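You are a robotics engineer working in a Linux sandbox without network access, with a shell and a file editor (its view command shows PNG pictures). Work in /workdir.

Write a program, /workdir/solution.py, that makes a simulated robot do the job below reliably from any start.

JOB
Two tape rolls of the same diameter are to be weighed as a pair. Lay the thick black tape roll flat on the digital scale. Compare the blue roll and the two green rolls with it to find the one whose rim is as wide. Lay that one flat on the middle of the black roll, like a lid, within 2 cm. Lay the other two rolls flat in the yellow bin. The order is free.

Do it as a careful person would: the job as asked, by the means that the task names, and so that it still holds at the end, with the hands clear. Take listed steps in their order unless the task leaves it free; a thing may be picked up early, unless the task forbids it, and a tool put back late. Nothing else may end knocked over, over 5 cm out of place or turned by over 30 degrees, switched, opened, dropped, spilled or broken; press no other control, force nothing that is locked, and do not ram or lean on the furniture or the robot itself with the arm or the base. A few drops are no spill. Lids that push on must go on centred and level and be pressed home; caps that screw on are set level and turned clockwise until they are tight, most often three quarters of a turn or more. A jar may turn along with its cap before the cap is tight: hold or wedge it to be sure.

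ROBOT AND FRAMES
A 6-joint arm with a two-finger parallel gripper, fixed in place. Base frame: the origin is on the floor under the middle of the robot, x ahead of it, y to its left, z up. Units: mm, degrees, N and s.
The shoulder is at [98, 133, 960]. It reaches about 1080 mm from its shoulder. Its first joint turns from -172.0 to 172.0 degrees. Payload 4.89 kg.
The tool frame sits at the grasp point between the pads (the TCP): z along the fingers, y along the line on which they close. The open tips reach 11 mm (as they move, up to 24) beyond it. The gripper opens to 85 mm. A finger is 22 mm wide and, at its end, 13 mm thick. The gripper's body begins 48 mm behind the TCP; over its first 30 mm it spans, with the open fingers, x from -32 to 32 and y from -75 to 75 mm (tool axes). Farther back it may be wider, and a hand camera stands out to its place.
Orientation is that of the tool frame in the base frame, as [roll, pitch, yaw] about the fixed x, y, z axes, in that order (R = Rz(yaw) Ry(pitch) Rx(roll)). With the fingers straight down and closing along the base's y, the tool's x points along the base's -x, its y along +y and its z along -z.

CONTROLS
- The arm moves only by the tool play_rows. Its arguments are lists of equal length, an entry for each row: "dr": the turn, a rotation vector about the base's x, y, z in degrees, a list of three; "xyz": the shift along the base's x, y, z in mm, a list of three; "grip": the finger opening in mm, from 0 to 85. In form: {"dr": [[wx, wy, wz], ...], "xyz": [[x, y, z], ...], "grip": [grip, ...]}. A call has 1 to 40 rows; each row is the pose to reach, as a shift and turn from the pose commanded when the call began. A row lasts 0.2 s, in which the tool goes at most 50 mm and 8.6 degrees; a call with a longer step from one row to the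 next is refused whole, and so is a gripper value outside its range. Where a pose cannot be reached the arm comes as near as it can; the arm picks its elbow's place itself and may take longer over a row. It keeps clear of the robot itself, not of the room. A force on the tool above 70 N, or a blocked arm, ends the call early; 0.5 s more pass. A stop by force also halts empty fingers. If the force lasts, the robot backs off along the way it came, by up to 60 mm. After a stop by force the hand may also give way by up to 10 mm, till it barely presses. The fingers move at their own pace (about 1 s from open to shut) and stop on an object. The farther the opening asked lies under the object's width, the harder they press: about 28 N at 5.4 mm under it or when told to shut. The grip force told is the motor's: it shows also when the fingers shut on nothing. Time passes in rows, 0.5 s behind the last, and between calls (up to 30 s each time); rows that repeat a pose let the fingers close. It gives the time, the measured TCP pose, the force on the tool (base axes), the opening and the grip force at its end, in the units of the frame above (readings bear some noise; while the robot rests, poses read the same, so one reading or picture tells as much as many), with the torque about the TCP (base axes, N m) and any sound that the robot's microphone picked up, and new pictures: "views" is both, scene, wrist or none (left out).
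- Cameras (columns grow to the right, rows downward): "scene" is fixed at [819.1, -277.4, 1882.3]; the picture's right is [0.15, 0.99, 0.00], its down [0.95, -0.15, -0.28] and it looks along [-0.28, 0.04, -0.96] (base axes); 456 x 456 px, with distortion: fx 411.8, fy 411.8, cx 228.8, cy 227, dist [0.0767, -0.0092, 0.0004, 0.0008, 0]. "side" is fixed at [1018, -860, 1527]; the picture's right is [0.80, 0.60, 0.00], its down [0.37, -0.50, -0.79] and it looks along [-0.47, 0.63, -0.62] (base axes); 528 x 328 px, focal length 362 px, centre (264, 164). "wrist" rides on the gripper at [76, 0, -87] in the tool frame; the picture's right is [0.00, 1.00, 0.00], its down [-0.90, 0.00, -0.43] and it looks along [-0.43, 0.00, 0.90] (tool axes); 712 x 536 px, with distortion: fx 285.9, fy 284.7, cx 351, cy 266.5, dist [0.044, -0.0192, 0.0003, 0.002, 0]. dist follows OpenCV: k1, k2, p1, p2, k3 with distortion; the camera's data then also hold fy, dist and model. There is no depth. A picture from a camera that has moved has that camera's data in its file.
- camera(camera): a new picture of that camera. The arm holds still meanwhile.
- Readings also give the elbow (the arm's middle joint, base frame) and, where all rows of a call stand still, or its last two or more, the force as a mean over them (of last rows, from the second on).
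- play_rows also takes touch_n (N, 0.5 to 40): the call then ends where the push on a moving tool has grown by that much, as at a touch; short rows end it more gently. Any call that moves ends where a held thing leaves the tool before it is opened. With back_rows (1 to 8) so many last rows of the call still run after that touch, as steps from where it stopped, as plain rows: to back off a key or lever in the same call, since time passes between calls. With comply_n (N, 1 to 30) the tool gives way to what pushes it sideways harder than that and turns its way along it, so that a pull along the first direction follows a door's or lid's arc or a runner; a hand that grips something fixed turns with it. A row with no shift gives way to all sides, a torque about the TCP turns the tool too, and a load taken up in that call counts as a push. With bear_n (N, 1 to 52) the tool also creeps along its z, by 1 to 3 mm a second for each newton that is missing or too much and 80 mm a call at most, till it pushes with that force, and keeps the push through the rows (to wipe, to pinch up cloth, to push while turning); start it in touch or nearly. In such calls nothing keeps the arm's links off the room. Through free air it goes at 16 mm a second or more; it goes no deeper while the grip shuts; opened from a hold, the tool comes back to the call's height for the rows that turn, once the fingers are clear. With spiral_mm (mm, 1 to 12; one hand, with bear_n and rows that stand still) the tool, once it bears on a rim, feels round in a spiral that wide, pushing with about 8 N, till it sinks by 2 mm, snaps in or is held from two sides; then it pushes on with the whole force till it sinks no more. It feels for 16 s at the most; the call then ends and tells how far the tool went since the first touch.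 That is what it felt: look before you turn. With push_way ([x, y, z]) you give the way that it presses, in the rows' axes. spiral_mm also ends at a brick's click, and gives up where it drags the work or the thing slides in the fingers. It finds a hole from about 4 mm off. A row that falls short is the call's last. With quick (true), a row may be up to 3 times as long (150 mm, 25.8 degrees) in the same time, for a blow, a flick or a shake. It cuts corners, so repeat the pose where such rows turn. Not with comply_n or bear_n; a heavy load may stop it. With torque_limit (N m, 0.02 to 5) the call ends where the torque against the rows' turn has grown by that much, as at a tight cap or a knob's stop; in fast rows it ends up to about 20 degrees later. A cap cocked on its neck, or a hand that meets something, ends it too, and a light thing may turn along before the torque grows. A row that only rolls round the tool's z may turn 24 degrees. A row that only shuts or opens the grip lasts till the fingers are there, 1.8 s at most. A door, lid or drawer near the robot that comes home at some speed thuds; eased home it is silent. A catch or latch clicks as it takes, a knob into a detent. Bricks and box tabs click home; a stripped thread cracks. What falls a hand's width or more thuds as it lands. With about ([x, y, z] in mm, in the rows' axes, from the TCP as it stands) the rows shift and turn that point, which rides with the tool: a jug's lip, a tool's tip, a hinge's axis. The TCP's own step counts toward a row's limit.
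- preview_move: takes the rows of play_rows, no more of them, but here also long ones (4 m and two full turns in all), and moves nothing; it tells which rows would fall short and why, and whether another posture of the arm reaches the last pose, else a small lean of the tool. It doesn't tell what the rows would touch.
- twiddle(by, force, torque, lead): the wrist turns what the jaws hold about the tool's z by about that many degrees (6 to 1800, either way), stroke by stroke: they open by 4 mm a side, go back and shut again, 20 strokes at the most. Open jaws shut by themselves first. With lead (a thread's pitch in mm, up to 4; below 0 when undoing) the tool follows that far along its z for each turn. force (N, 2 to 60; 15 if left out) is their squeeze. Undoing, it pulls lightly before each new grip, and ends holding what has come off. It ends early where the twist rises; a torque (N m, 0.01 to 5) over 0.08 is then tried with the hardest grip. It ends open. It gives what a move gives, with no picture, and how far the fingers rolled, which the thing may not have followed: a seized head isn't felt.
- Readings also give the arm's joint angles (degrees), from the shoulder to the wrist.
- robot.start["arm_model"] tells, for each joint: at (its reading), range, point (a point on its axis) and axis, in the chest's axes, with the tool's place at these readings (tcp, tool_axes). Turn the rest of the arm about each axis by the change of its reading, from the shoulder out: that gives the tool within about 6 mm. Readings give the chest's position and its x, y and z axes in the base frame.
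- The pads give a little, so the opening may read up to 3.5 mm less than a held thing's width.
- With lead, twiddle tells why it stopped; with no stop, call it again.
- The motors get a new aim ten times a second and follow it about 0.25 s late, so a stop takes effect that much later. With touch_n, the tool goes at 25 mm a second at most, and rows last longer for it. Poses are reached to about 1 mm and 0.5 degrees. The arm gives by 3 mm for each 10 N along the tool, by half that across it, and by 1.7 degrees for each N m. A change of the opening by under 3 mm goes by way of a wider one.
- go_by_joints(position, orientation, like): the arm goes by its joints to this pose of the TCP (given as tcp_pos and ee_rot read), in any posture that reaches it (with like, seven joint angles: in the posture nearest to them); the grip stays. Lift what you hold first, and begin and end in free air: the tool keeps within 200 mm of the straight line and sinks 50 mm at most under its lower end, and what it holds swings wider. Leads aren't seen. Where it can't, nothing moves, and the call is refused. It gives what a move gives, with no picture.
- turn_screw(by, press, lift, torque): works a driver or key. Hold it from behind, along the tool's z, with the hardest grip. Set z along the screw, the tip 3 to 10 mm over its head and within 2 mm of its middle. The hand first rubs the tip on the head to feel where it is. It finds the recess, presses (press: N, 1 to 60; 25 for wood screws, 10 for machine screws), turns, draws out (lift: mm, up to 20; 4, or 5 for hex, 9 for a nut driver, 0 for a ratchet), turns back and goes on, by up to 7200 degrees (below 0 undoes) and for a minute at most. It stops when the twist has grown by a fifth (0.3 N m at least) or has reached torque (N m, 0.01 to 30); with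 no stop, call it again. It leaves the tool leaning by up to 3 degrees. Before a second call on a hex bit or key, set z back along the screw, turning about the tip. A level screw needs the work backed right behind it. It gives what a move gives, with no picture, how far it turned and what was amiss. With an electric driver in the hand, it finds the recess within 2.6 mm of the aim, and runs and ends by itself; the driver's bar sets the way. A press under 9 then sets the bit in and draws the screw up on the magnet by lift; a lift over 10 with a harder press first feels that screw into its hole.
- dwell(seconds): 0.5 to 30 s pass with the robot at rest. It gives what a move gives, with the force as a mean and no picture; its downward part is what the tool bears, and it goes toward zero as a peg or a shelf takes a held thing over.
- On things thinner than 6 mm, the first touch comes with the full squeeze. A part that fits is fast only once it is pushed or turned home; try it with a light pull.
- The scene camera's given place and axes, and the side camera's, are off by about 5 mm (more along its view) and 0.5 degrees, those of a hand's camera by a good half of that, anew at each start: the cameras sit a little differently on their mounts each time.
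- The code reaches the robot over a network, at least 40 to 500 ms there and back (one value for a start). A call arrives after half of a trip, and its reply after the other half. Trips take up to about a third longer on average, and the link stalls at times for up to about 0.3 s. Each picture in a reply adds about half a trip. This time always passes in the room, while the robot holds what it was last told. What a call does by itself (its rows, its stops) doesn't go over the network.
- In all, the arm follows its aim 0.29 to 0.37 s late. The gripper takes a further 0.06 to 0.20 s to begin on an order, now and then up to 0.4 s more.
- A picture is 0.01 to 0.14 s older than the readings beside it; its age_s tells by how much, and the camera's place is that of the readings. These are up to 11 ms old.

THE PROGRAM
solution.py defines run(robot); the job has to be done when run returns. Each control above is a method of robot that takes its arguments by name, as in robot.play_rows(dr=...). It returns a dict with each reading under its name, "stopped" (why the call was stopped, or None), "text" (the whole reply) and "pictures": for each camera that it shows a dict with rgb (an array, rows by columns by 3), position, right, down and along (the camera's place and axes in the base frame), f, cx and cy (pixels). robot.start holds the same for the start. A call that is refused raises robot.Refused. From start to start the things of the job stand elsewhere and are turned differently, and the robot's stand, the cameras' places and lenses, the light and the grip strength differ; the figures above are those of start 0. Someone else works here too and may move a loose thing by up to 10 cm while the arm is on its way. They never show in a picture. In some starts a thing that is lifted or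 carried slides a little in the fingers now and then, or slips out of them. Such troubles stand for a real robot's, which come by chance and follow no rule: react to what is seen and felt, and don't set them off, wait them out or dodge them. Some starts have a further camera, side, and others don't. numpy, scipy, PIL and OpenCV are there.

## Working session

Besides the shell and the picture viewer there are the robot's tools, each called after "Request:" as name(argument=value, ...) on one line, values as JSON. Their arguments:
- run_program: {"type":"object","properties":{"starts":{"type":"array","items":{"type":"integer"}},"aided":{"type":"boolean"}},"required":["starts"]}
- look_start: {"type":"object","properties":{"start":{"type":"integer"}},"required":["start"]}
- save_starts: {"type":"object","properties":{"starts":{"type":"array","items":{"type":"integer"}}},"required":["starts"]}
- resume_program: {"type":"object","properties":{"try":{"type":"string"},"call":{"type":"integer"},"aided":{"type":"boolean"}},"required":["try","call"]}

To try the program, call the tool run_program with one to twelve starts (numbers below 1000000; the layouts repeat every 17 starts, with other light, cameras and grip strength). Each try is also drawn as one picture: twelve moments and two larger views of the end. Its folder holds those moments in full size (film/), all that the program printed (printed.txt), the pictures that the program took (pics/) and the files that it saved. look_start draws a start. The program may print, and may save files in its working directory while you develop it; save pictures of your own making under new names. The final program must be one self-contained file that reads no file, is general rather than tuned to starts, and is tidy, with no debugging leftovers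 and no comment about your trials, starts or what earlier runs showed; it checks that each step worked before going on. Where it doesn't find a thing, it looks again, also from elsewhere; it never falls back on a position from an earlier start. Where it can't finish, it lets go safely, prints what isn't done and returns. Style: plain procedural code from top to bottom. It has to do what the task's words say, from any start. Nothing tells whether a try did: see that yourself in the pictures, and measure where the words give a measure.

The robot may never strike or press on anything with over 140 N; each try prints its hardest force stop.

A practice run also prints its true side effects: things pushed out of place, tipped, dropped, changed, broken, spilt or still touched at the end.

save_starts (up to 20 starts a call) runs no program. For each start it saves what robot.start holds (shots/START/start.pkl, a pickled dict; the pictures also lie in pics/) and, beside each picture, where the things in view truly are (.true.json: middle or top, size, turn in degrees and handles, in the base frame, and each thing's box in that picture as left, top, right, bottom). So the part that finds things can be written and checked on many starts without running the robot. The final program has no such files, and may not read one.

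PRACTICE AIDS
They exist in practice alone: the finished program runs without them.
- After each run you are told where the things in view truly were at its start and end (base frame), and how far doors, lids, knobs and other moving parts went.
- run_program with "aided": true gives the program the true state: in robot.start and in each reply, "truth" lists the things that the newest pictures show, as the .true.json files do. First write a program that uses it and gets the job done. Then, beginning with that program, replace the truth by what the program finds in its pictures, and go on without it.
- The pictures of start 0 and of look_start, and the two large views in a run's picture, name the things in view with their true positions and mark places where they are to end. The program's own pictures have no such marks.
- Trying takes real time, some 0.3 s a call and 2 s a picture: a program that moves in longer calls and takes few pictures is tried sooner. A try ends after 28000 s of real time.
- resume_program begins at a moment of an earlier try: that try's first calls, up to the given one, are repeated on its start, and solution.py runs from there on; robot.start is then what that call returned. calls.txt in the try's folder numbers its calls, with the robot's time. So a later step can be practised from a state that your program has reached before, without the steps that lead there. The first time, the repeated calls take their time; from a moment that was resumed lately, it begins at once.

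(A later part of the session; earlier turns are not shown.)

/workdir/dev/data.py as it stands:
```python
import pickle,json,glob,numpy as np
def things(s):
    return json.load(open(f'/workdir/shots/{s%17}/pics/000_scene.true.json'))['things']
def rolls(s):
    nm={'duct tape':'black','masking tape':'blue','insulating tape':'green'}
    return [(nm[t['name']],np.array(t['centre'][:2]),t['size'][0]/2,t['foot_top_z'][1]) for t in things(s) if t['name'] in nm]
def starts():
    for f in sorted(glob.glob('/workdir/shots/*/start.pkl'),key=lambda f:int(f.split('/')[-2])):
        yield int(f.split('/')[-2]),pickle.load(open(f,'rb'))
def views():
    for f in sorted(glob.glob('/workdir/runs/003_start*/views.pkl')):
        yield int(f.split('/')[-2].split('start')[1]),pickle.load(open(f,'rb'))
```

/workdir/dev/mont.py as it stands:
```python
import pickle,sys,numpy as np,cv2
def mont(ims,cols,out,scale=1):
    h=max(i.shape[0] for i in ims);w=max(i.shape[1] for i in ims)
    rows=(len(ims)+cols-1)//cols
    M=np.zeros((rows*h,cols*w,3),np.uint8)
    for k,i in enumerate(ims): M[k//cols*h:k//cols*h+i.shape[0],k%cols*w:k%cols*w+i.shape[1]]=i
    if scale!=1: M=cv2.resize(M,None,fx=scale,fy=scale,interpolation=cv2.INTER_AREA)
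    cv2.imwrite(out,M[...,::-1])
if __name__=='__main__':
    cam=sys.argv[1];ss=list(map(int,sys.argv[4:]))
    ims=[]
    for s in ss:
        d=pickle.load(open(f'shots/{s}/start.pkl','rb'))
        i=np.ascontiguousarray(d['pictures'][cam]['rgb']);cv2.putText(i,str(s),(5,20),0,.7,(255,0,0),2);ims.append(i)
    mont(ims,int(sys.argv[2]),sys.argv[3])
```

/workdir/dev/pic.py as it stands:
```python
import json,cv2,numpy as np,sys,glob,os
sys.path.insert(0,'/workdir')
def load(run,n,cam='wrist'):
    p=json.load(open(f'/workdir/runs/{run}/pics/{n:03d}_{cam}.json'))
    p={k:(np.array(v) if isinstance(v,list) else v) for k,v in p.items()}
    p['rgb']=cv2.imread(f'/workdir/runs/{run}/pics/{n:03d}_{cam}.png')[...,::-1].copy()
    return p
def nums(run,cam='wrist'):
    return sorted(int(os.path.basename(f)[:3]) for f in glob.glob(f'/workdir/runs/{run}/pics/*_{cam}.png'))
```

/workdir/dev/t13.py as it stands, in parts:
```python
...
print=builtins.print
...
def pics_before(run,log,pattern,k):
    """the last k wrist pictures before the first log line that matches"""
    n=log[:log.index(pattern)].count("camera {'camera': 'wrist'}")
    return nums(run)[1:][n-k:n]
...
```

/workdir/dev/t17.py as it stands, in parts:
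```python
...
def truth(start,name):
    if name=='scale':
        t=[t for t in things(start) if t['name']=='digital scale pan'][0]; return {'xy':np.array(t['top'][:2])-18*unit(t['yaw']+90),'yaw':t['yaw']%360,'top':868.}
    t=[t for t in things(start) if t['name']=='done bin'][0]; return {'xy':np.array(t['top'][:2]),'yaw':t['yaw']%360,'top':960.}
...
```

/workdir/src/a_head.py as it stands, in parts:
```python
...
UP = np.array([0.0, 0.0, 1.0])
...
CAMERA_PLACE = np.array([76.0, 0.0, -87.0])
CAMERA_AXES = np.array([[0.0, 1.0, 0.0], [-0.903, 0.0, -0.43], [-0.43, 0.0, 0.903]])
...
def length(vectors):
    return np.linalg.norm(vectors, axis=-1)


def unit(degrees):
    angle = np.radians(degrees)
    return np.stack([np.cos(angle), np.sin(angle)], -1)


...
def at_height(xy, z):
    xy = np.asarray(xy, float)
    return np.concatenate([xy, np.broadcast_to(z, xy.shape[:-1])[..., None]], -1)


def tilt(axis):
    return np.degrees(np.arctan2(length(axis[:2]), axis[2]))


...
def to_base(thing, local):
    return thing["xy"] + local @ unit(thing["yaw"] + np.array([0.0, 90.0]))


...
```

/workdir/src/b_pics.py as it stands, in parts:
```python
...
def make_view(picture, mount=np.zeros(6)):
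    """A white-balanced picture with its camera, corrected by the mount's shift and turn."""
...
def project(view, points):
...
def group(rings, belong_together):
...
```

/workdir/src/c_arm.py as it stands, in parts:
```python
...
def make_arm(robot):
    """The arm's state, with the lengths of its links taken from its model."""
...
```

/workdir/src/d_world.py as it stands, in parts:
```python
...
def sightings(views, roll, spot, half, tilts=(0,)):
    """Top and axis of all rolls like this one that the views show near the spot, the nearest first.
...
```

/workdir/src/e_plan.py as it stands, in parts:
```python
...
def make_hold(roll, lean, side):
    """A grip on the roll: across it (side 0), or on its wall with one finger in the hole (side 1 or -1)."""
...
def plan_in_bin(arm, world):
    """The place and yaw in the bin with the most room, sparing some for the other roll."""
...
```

View /workdir/dev/m1.png

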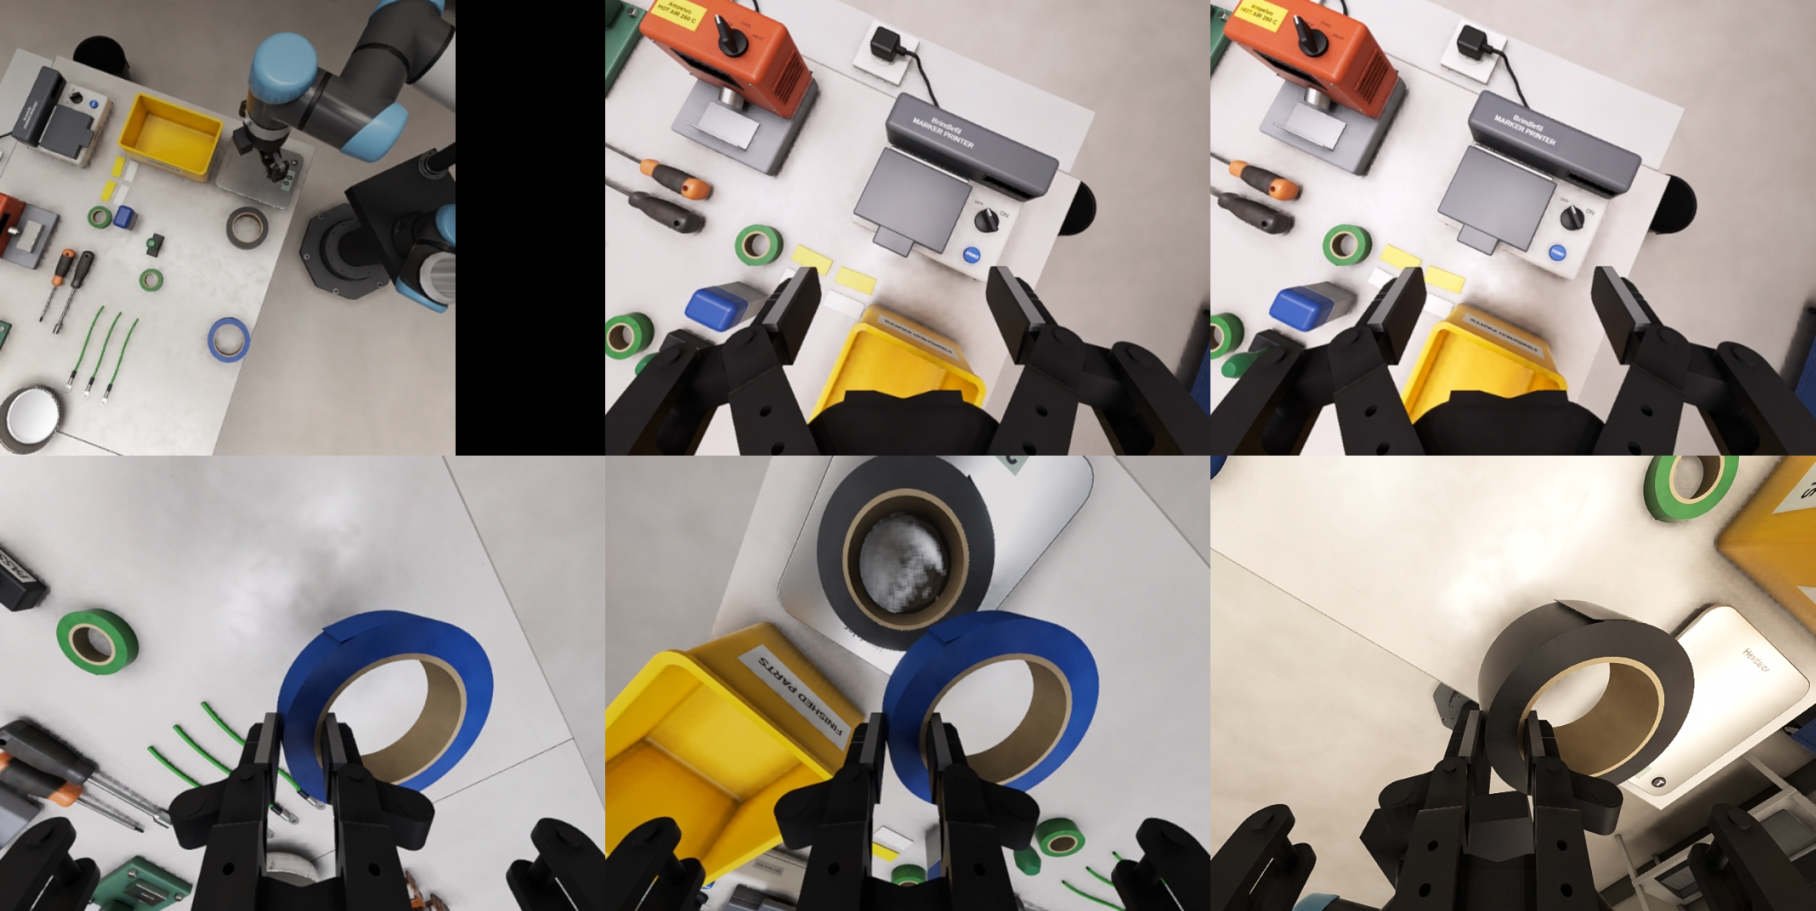

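```bash
cd /workdir && cat > dev/t23.py <<'EOF'
import sys;sys.path.insert(0,'/workdir/dev')
from t17 import *
for d in sorted(glob.glob('runs/0*_start*')):
    run=os.path.basename(d)
    if not os.path.exists(d+'/pics/000_wrist.json'): continue
    p=json.load(open(d+'/pics/000_wrist.json')); q=json.load(open(d+'/pics/000_scene.json'))
    if run[:3] in ('009','019','018'): print(run,np.round(p['position']),np.round(p['along'],2),np.round(q['position']),np.round(q['along'],2))
EOF
python3 dev/t23.py; grep -h "DEBUG scale\|DEBUG bin {" runs/019*/log.txt | sed 's/.*DEBUG \([a-z]*\).*support.: np.int64(\([0-9]*\)).*/\1 \2/' | tr '\n' ' '; grep '^#' runs/019_start204/log.txt | head -4 | cut -c1-200
```

```text
009_start119 [ 197. -364. 1327.] [ 0.43 -0.   -0.9 ] [ 711. -355. 1913.] [-0.16  0.07 -0.98]
009_start120 [ 482.  -48. 1313.] [ 0.43  0.   -0.9 ] [ 514. -545. 1921.] [-0.03  0.2  -0.98]
009_start123 [ 107. -442. 1270.] [ 0.43  0.   -0.9 ] [ 530.   34. 1905.] [-0.02 -0.27 -0.96]
009_start125 [ 399. -296. 1285.] [ 0.43  0.   -0.9 ] [ 861. -384. 1853.] [-0.33  0.17 -0.93]
009_start130 [ 473.  156. 1261.] [ 0.43  0.   -0.9 ] [ 848. -445. 1884.] [-0.25  0.19 -0.95]
009_start134 [ 372. -161. 1320.] [ 0.43 -0.   -0.9 ] [ 582. -467. 1847.] [-0.11  0.17 -0.98]
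009_start136 [ 369. -162. 1323.] [ 0.43 -0.   -0.9 ] [ 698. -490. 1888.] [-0.17  0.22 -0.96]
009_start137 [ 499.  178. 1266.] [ 0.43  0.   -0.9 ] [ 456. -145. 1984.] [ 0.   -0.19 -0.98]
009_start140 [ 366. -344. 1256.] [ 0.43  0.   -0.9 ] [ 708.   70. 1876.] [-0.16 -0.22 -0.96]
009_start142 [  88. -472. 1294.] [ 0.43 -0.   -0.9 ] [ 604. -147. 1946.] [-0.11 -0.14 -0.98]
009_start147 [ 170. -519. 1254.] [ 0.43  0.   -0.9 ] [ 871. -383. 1887.] [-0.3   0.1  -0.95]
009_start151 [ 231. -344. 1284.] [ 0.43  0.   -0.9 ] [ 691. -515. 1789.] [-0.25  0.22 -0.94]
018_start17 [ 312. -316. 1257.] [ 0.43  0.   -0.9 ] [ 977.  -69. 2187.] [-0.31 -0.17 -0.93]
018_start19 [ 494.   98. 1230.] [ 0.43  0.   -0.9 ] [ 638. -385. 1878.] [-0.25  0.1  -0.96]
018_start21 [ 452.  101. 1226.] [ 0.43  0.   -0.9 ] [ 943.  -94. 1857.] [-0.37 -0.12 -0.92]
018_start23 [ 445. -120. 1298.] [ 0.43  0.   -0.9 ] [ 632. -345. 1905.] [-0.11  0.12 -0.99]
018_start28 [ 229. -363. 1331.] [ 0.43  0.   -0.9 ] [ 680. -216. 1954.] [-0.07 -0.06 -1.  ]
018_start32 [ 393.   67. 1294.] [ 0.43 -0.   -0.9 ] [ 282. -134. 1868.] [ 0.21 -0.23 -0.95]
019_start200 [ 364. -348. 1310.] [ 0.43  0.   -0.9 ] [ 733.  -57. 1872.] [-0.17 -0.18 -0.97]
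019_start201 [ 384. -112. 1313.] [ 0.43 -0.   -0.9 ] [ 488. -446. 1924.] [ 0.03  0.11 -0.99]
019_start202 [ 398.    2. 1310.] [ 0.43  0.   -0.9 ] [ 371. -263. 1862.] [ 0.08 -0.09 -0.99]
019_start203 [ 415.   60. 1282.] [ 0.43  0.   -0.9 ] [ 469. -601. 1859.] [ 0.02  0.29 -0.96]
019_start204 [ 383. -313. 1293.] [ 0.43  0.   -0.9 ] [ 624. -116. 1900.] [-0.06 -0.13 -0.99]
019_start205 [ 141. -422. 1309.] [ 0.43 -0.   -0.9 ] [ 765. -595. 1889.] [-0.22  0.25 -0.94]
019_start206 [ 117. -471. 1319.] [ 0.43 -0.   -0.9 ] [ 626.  -35. 1814.] [-0.25 -0.33 -0.91]
019_start207 [ 350. -364. 1239.] [ 0.43  0.   -0.9 ] [ 884. -152. 1835.] [-0.33 -0.19 -0.92]
019_start208 [ 312. -202. 1320.] [ 0.43  0.   -0.9 ] [ 529. -230. 1944.] [-0.06 -0.01 -1.  ]
019_start209 [  80. -448. 1320.] [ 0.43 -0.   -0.9 ] [ 388. -690. 1875.] [ 0.09  0.33 -0.94]
019_start210 [ 421. -257. 1279.] [ 0.43 -0.   -0.9 ] [ 837. -208. 1866.] [-0.24 -0.08 -0.97]
019_start215 [ 110. -437. 1296.] [ 0.43 -0.   -0.9 ] [ 797. -557. 1913.] [-0.24  0.25 -0.94]
bin 143 scale 145 bin 160 scale 160 bin 155 scale 159 bin 155 scale 160 bin 150 scale 38 bin 160 scale 159 bin 160 scale 160 bin 151 scale 160 bin 132 scale 153 bin 159 scale 160 bin 160 scale 160 bin 147 scale 158 # 1 t1 2 rows g85  [459.2, -312.0, 1205.6] w 85.3 F [0.3, -0.1, 0.1] M [0.01, 0.01, 0.01]  
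# 2 camera {'camera': 'scene'}
# 3 t8 18 rows g85  [721.9, -237.7, 1153.1] w 85.3 F [-0.1, 0.7, -0.3] M [0.02, 0.0, 0.03]  
# 4 camera {'camera': 'wrist'}
```

```bash
cd /workdir && cat > dev/t24.py <<'EOF'
import sys;sys.path.insert(0,'/workdir/dev')
from t13 import *
def hold_view(run,n,colour,side):
    log=open(f'/workdir/runs/{run}/log.txt').read()
    mount=np.array(re.search(r'mount \[(.*?)\]',log).group(1).split(),float)
    p=load(run,n); v=make_view(p,mount)
    A=np.array([p['right'],p['down'],p['along']]); R=np.linalg.solve(CAMERA_AXES,A).T  # tool axes as columns
    tcp=p['position']-R@CAMERA_PLACE
    roll={'colour':colour,'core':41.2,'rim':{'blue':55.5,'black':57.2}[colour],'height':{'blue':25.,'black':48.}[colour]}
    hold=make_hold(roll,0,side); top=tcp+R@hold['top']
    return v,dict(roll,top=top),R
def draw(v,im,top,axis,r,c):
    u=np.cross(axis,[1,0,0.]);u/=length(u);w=np.cross(axis,u)
    for q in project(v,top+r*unit(np.arange(0,360,6.))@np.array([u,w])): cv2.circle(im,(int(q[0]*2),int(q[1]*2)),1,c,-1)
CASES=(('019_start205','12.5  29.6','blue',1),('019_start210','-40.2','black',1),('019_start209','-12.9','blue',1),('019_start203','-18.2','blue',1))
if __name__=='__main__':
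  ims=[]
  for run,pat,col,side in CASES:
    log=open(f'/workdir/runs/{run}/log.txt').read()
    n=pics_before(run,log,pat,1)[0]
    v,roll,R=hold_view(run,n,col,side); top=roll['top']
    im=cv2.resize(v['picture']['rgb'],None,fx=2,fy=2).copy()
    draw(v,im,top,UP,41.2,(0,255,0))
    for tl,c in (((0,7,15),(255,0,0)),((0,7,15,25,35),(255,255,0))):
        for s in sightings([v],roll,top,170,tl)[:1]:
            print(run,n,tl,((s['top']-top)@R).round(1),(s['axis']@R).round(2),tilt(s['axis']).round(1),s['cover']); draw(v,im,s['top'],s['axis'],41.2,c)
    ims.append(im[280:900,560:1260])
  mont(ims,2,'/workdir/dev/m1.png')
EOF
python3 dev/t24.py; grep -n -B8 -A12 "12.5  29.6" runs/019_start205/log.txt | cut -c1-170
```

```text
019_start205 74 (0, 7, 15) [-10.1  16.   43.9] [ 0.1   0.08 -0.99] 7.6 0.5138888888888888
019_start205 74 (0, 7, 15, 25, 35) [-10.1  16.   43.9] [ 0.1   0.08 -0.99] 7.6 0.5138888888888888
019_start210 42 (0, 7, 15) [-5.9  8.5 41.1] [ 0.01  0.13 -0.99] 7.6 0.6388888888888888
019_start210 42 (0, 7, 15, 25, 35) [-5.9  8.5 41.1] [ 0.01  0.13 -0.99] 7.6 0.6388888888888888
019_start209 76 (0, 7, 15) [-0.9  0.5  0.7] [-0.  0. -1.] 0.1 0.8055555555555556
019_start209 76 (0, 7, 15, 25, 35) [-0.9  0.5  0.7] [-0.  0. -1.] 0.1 0.8055555555555556
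019_start203 113 (0, 7, 15) [-5.2  8.1 18.6] [ 0.12 -0.02 -0.99] 7.1 0.6111111111111112
019_start203 113 (0, 7, 15, 25, 35) [-5.2  8.1 18.6] [ 0.12 -0.02 -0.99] 7.1 0.6111111111111112
69-# 53 camera {'camera': 'wrist'}
70-DEBUG hover [array([0.6, 0.6, 0. ])]
71-# 54 t134 13 rows g37 touch [734.3, -94.9, 876.8] w 37.5 F [-1.4, 0.0, -0.2] M [-0.01, -0.01, 0.05]  
72-DEBUG at grip [-1.3  0.7 -0.2]
73-# 55 t136 3 rows g0  [734.3, -94.9, 876.9] w 19.7 F [0.5, 0.7, -0.2] M [0.04, 0.0, 0.02]  
74-DEBUG width 19.7 19.0
75-# 56 t138 9 rows g0  [733.7, -94.6, 1012.3] w 21.5 F [-0.5, 0.4, -1.4] M [-0.03, -0.02, 0.01]  
76-# 57 camera {'camera': 'wrist'}
77:DEBUG in hand [ 12.5  29.6 -59.8] tilt 14.6 cover 0.51
78-# 58 t148 27 rows g0  [417.7, -459.1, 1012.2] w 21.5 F [-0.6, -0.1, -1.6] M [-0.04, 0.01, -0.02]  
79-# 59 camera {'camera': 'wrist'}
80-DEBUG in hand [ 21.1  25.1 -62.6] tilt 13.4 cover 0.56
81-DEBUG goal [array([ 1.6,  0.6, -0.3])]
82-# 60 t154 7 rows g0  [334.7, -491.5, 1012.7] w 21.5 F [0.8, -0.2, -1.4] M [-0.05, 0.03, -0.01]  
83-# 61 t157 12 rows g0 touch [335.0, -490.0, 953.8] w 19.5 F [0.7, -0.4, -0.2] M [-0.05, 0.0, -0.02] stopped in row 12: the force on the tool changed by as much as was a
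84-DEBUG down [ 0.6  1.1 10.4] sag 0.0 True
85-Setback: the place for the blue roll is not as expected.
86-# 62 t159 5 rows g0  [335.1, -490.2, 1011.9] w 19.5 F [0.9, -0.3, -1.0] M [-0.02, 0.0, -0.03]  
87-# 63 t164 21 rows g0  [616.3, -251.4, 1012.4] w 19.5 F [0.3, 0.5, -1.3] M [-0.06, 0.05, 0.0]  
88-# 64 t170 25 rows g0 touch [616.0, -250.3, 887.9] w 19.5 F [0.3, -0.1, 0.8] M [0.11, 0.09, 0.01] stopped in row 25: the force on the tool changed by as much as was ask
89-DEBUG down [-0.3  0.2 10.5] sag 0.0 True
```

View /workdir/dev/m1.png

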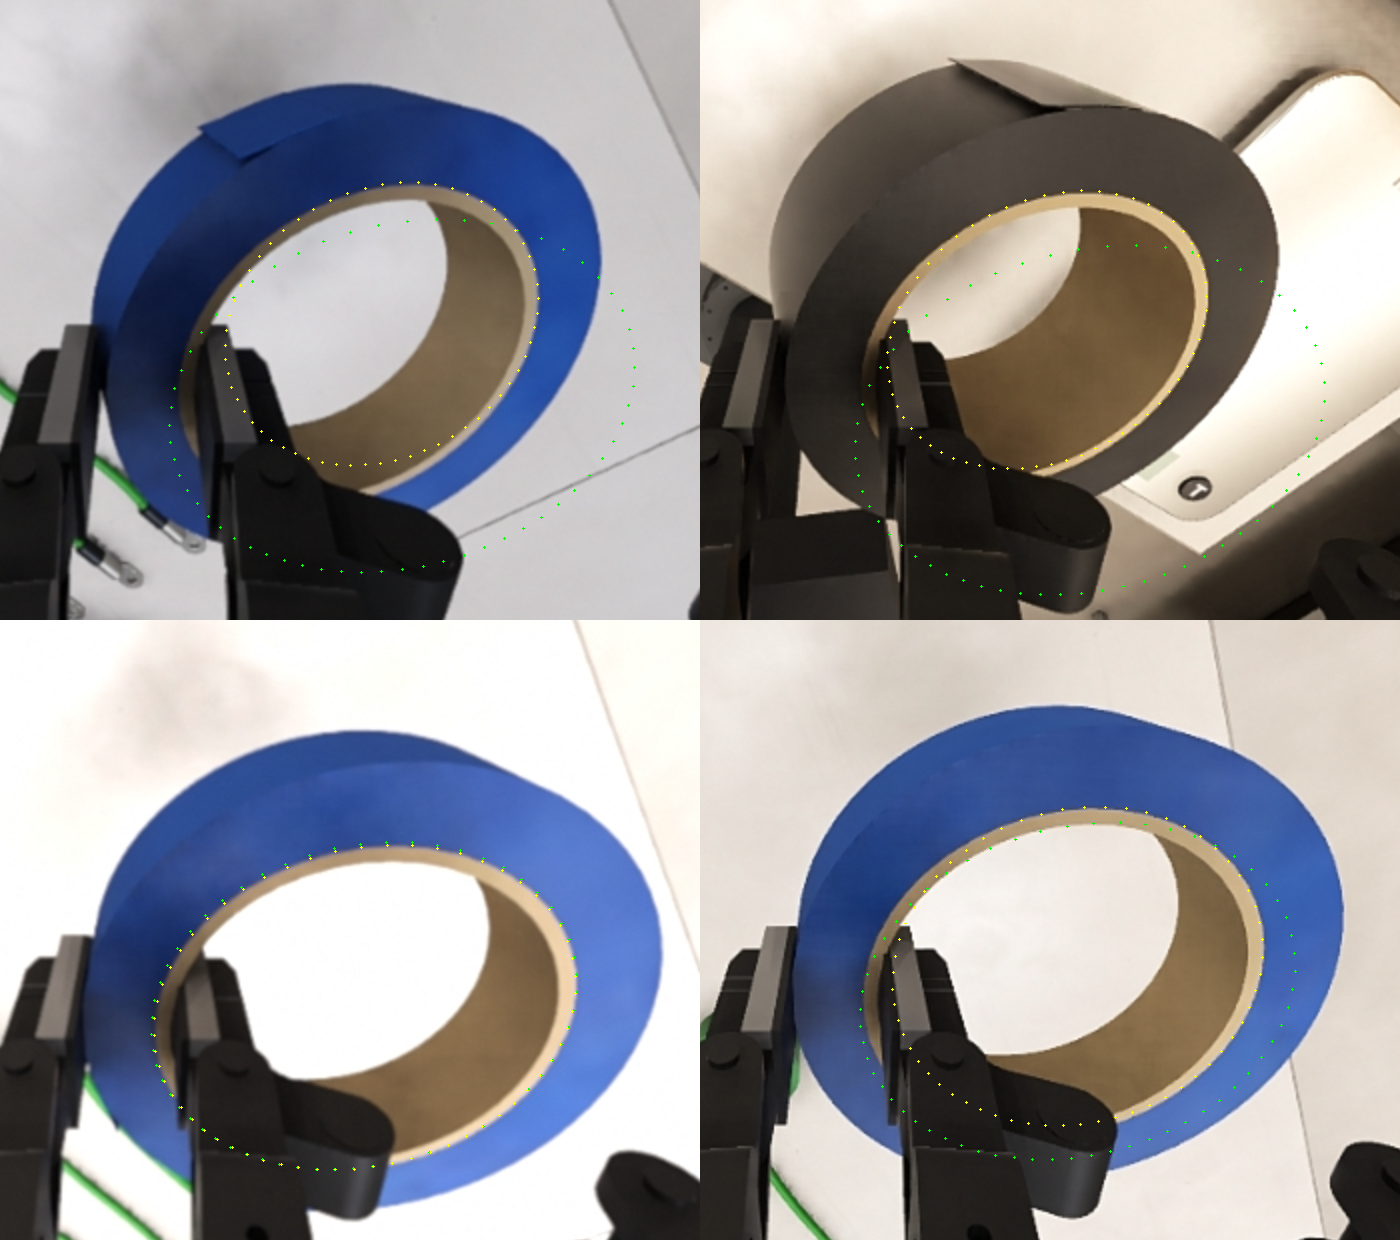

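```bash
cd /workdir && python3 - <<'EOF'
import glob,re,numpy as np
rows=[];missing=0;tot=0
for f in sorted(glob.glob('runs/0*/log.txt')):
    if f.split('/')[1][:3]<'008': continue
    col=None;side=0
    L=[l for l in open(f).read().split('\n') if not l.startswith('#')]
    for k,l in enumerate(L):
        if l.startswith('DEBUG grip'): col=l.split()[2]; side=re.search(r'side (\S+)',l).group(1)
        m=re.match(r'DEBUG in hand \[(.*?)\] tilt (\S+) cover (\S+)',l)
        if m:
            off=np.array(m.group(1).split(),float); nxt=next((x for x in L[k:] if x.startswith('DEBUG down') or 'slipped' in x),'')
            rows.append((f.split('/')[1],col+('W' if col=='green' and side not in('0','-0') else ''),off,float(m.group(2)),float(m.group(3)),nxt[6:60]))
for c in ('black','blue','green','greenW'):
    cv=np.array([r[4] for r in rows if r[1]==c and np.linalg.norm(r[2])<5]); print(c,len(cv),np.sort(cv)[:8],np.median(cv))
for r in rows:
    if np.linalg.norm(r[2])>=5: print(*r)
EOF
```

```text
Traceback (most recent call last):
  File "<stdin>", line 8, in <module>
AttributeError: 'NoneType' object has no attribute 'group'
```

```bash
cd /workdir && python3 - <<'EOF'
import glob,re,numpy as np
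rows=[];missing=0;tot=0
for f in sorted(glob.glob('runs/0*/log.txt')):
    if f.split('/')[1][:3]<'008': continue
    col=None;side=0
    L=[l for l in open(f).read().split('\n') if not l.startswith('#')]
    for k,l in enumerate(L):
        if l.startswith('DEBUG grip'): col=l.split()[2]; m=re.search(r'side (\S+)',l); side=m.group(1) if m else '0'
        m=re.match(r'DEBUG in hand \[(.*?)\] tilt (\S+) cover (\S+)',l)
        if m:
            off=np.array(m.group(1).split(),float); nxt=next((x for x in L[k:] if x.startswith('DEBUG down') or 'slipped' in x),'')
            rows.append((f.split('/')[1],col+('W' if col=='green' and side not in('0','-0') else ''),off,float(m.group(2)),float(m.group(3)),nxt[6:60]))
for c in ('black','blue','green','greenW'):
    cv=np.array([r[4] for r in rows if r[1]==c and np.linalg.norm(r[2])<5]); print(c,len(cv),np.sort(cv)[:8],np.median(cv))
for r in rows:
    if np.linalg.norm(r[2])>=5: print(*r)
EOF
```

```text
black 96 [0.75 0.76 0.76 0.76 0.76 0.78 0.78 0.78] 0.81
blue 71 [0.43 0.74 0.74 0.75 0.75 0.75 0.75 0.75] 0.78
green 118 [1. 1. 1. 1. 1. 1. 1. 1.] 1.0
greenW 44 [0.69 0.71 0.71 0.74 0.75 0.76 0.79 0.79] 0.81
008_start107 blue [ 1.6  0.9 -6.3] 0.4 0.78 down [-0.1 -1.3 -1.1] sag 0.4 True
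008_start110 blue [ 0.8 -0.2 -9.5] 1.4 0.56 down [-0.5  0.6  9.1] sag 0.0 True
008_start111 blue [ 1.4  1.4 -4.8] 0.8 0.76 down [ 0.1 -0.6  0.5] sag 0.8 True
009_start120 blue [ 2.2  0.4 -9.3] 0.4 0.78 down [-0.1 -0.8 -0.4] sag 0.3 True
009_start130 blue [  0.7   1.4 -14.9] 7.5 0.67 down [-1.   0.4 11.3] sag 0.0 True
009_start130 blue [  0.1   0.9 -11.7] 0.1 0.75 down [ 0.3 -0.1 -0.2] sag 0.1 True
009_start130 green [ 2.3 -0.8 -6.2] 2.3 1.0 down [ 0.1 -0.3  0. ] sag 1.2 True
009_start137 blue [  1.6   1.6 -14.6] 2.1 0.64 down [ 0.  -2.7 12.3] sag 0.0 True
009_start137 blue [  1.2   1.  -12.3] 0.2 0.78 down [-0.9 -2.4 -0. ] sag 0.4 True
009_start151 blue [ 1.  -0.5 -5.5] 1.2 0.74 down [0.  0.9 0.4] sag 1.1 True
015_start17 blue [ 31.4   9.9 -30.4] 14.1 0.57 k: the blue roll slipped out of the fingers.
018_start17 blue [-0.2 -0.5 -5.2] 0.2 0.78 down [0.6 0.  0.6] sag 0.1 True
018_start28 black [  0.7   0.8 -16.9] 2.5 0.62 down [ 0.3  0.8 -0.2] sag 0.6 True
018_start28 green [ 0.2  0.3 -6.3] 0.6 1.0 down [ 0.3  1.  18.8] sag 0.3 True
018_start32 black [  3.3  -4.4 -24.7] 0.2 0.54 down [ 0.   0.6 -7.4] sag 0.1 False
019_start202 green [-2.9  4.4 -4.8] 6.5 1.0 down [ 0.1 -0.8  4.6] sag 3.6 True
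019_start203 blue [  2.1   9.3 -18.2] 6.9 0.6 down [-0.1  0.3 -6.9] sag 6.6 False
019_start205 blue [ 12.5  29.6 -59.8] 14.6 0.51 down [ 0.6  1.1 10.4] sag 0.0 True
019_start205 blue [ 21.1  25.1 -62.6] 13.4 0.56 down [ 0.6  1.1 10.4] sag 0.0 True
019_start209 blue [  5.1   9.1 -12.9] 6.3 0.54 down [ 0.5 -0.2 -7.8] sag 6.0 False
019_start210 black [ -6.7  -6.9 -40.2] 7.6 0.64 down [ 0.3 -0.3 -7.3] sag 7.4 False
019_start210 blue [-0.2  0.5 -8. ] 0.7 0.76 down [-0.9  0.4 -1. ] sag 0.5 True
```

```bash
cd /workdir && cat > dev/t25.py <<'EOF'
import sys;sys.path.insert(0,'/workdir/dev')
from t17 import *
S.print=lambda *a,**k:None
for start in (0,3):
  arm=make_arm(types.SimpleNamespace(start=pickle.load(open(f'/workdir/shots/{start}/start.pkl','rb'))))
  g=lambda top:{'colour':'green','rim':31.,'core':20.6,'height':19.,'top':top,'goal':'bin'}
  box=truth(start,'bin'); 
  for lean,side in ((14,0),(14,1)):
    print(start,lean,side,' y:',list(range(-80,81,10)))
    for x in (-40,-20,0,20,40):
        row=[]
        for y in range(-80,81,10):
            a=g(at_height(to_base(box,np.array([x,y])),873.)); b=g(np.array([800,-200,869.]))
            arm['hold']=make_hold(b,lean,side); txt=[]
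            S.print=lambda *t,**k:txt.append(t[-1])
            try: plan_in_bin(arm,{'bin':box,'rolls':[a,b]}); row.append('%3.0f'%float(txt[0].split()[3]))
            except Setback: row.append('  X')
        print('%4d'%x,' '.join(row))
EOF
python3 dev/t25.py
```

```text
0 14 0  y: [-80, -70, -60, -50, -40, -30, -20, -10, 0, 10, 20, 30, 40, 50, 60, 70, 80]
 -40  16  15  15  15  15  15  13  12   9  12  13  15  15  15  15  15  16
 -20  16  15  15  14  13  10   7   6   6   6   7  10  13  14  15  15  16
   0  16  15  14  11   9   7   7   7   4   6   6   7   9  11  14  15  16
  20  16  16  16  15  14  11   8   7   7   6   8  11  14  15  16  16  16
  40  16  16  16  16  16  16  14  13  10  13  14  16  16  16  16  16  16
0 14 1  y: [-80, -70, -60, -50, -40, -30, -20, -10, 0, 10, 20, 30, 40, 50, 60, 70, 80]
 -40  16  16  16  14  12  11  10  12  14  14  14  14  14  14  14  14  15
 -20  16  16  16  14  10   8   4   6   8  11  13  14  14  14  14  14  15
   0  16  16  16  16  13  10   7   5   4   4   6   9  12  14  14  14  15
  20  16  16  16  16  16  16  14  12   9   6   4   7   9  13  14  15  16
  40  16  16  16  16  16  16  16  16  16  13  10  12  13  15  16  16  16
3 14 0  y: [-80, -70, -60, -50, -40, -30, -20, -10, 0, 10, 20, 30, 40, 50, 60, 70, 80]
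 -40  16  16  16  16  16  16  14  12  10  13  14  16  16  16  16  16  16
 -20  16  16  16  14  14  11   8   6   7   7   8  11  14  15  16  16  16
   0  16  14  14  11   9   7   6   6   4   7   7   7   9  11  14  15  16
  20  16  15  15  14  13  10   7   6   6   6   7  10  13  14  15  15  16
  40  16  15  15  15  15  15  13  12   9  12  13  15  15  15  15  15  16
3 14 1  y: [-80, -70, -60, -50, -40, -30, -20, -10, 0, 10, 20, 30, 40, 50, 60, 70, 80]
 -40  16  16  16  15  13  12  10  13  16  16  16  16  16  16  16  16  16
 -20  16  15  15  13   9   6   4   6   9  12  14  16  16  16  16  16  16
   0  15  15  15  15  12   9   6   4   4   5   7  10  13  16  16  16  16
  20  15  15  15  15  15  15  13  11   8   6   4   8  10  14  16  16  16
  40  15  15  15  15  15  15  15  15  15  12   9  11  12  14  16  16  16
```

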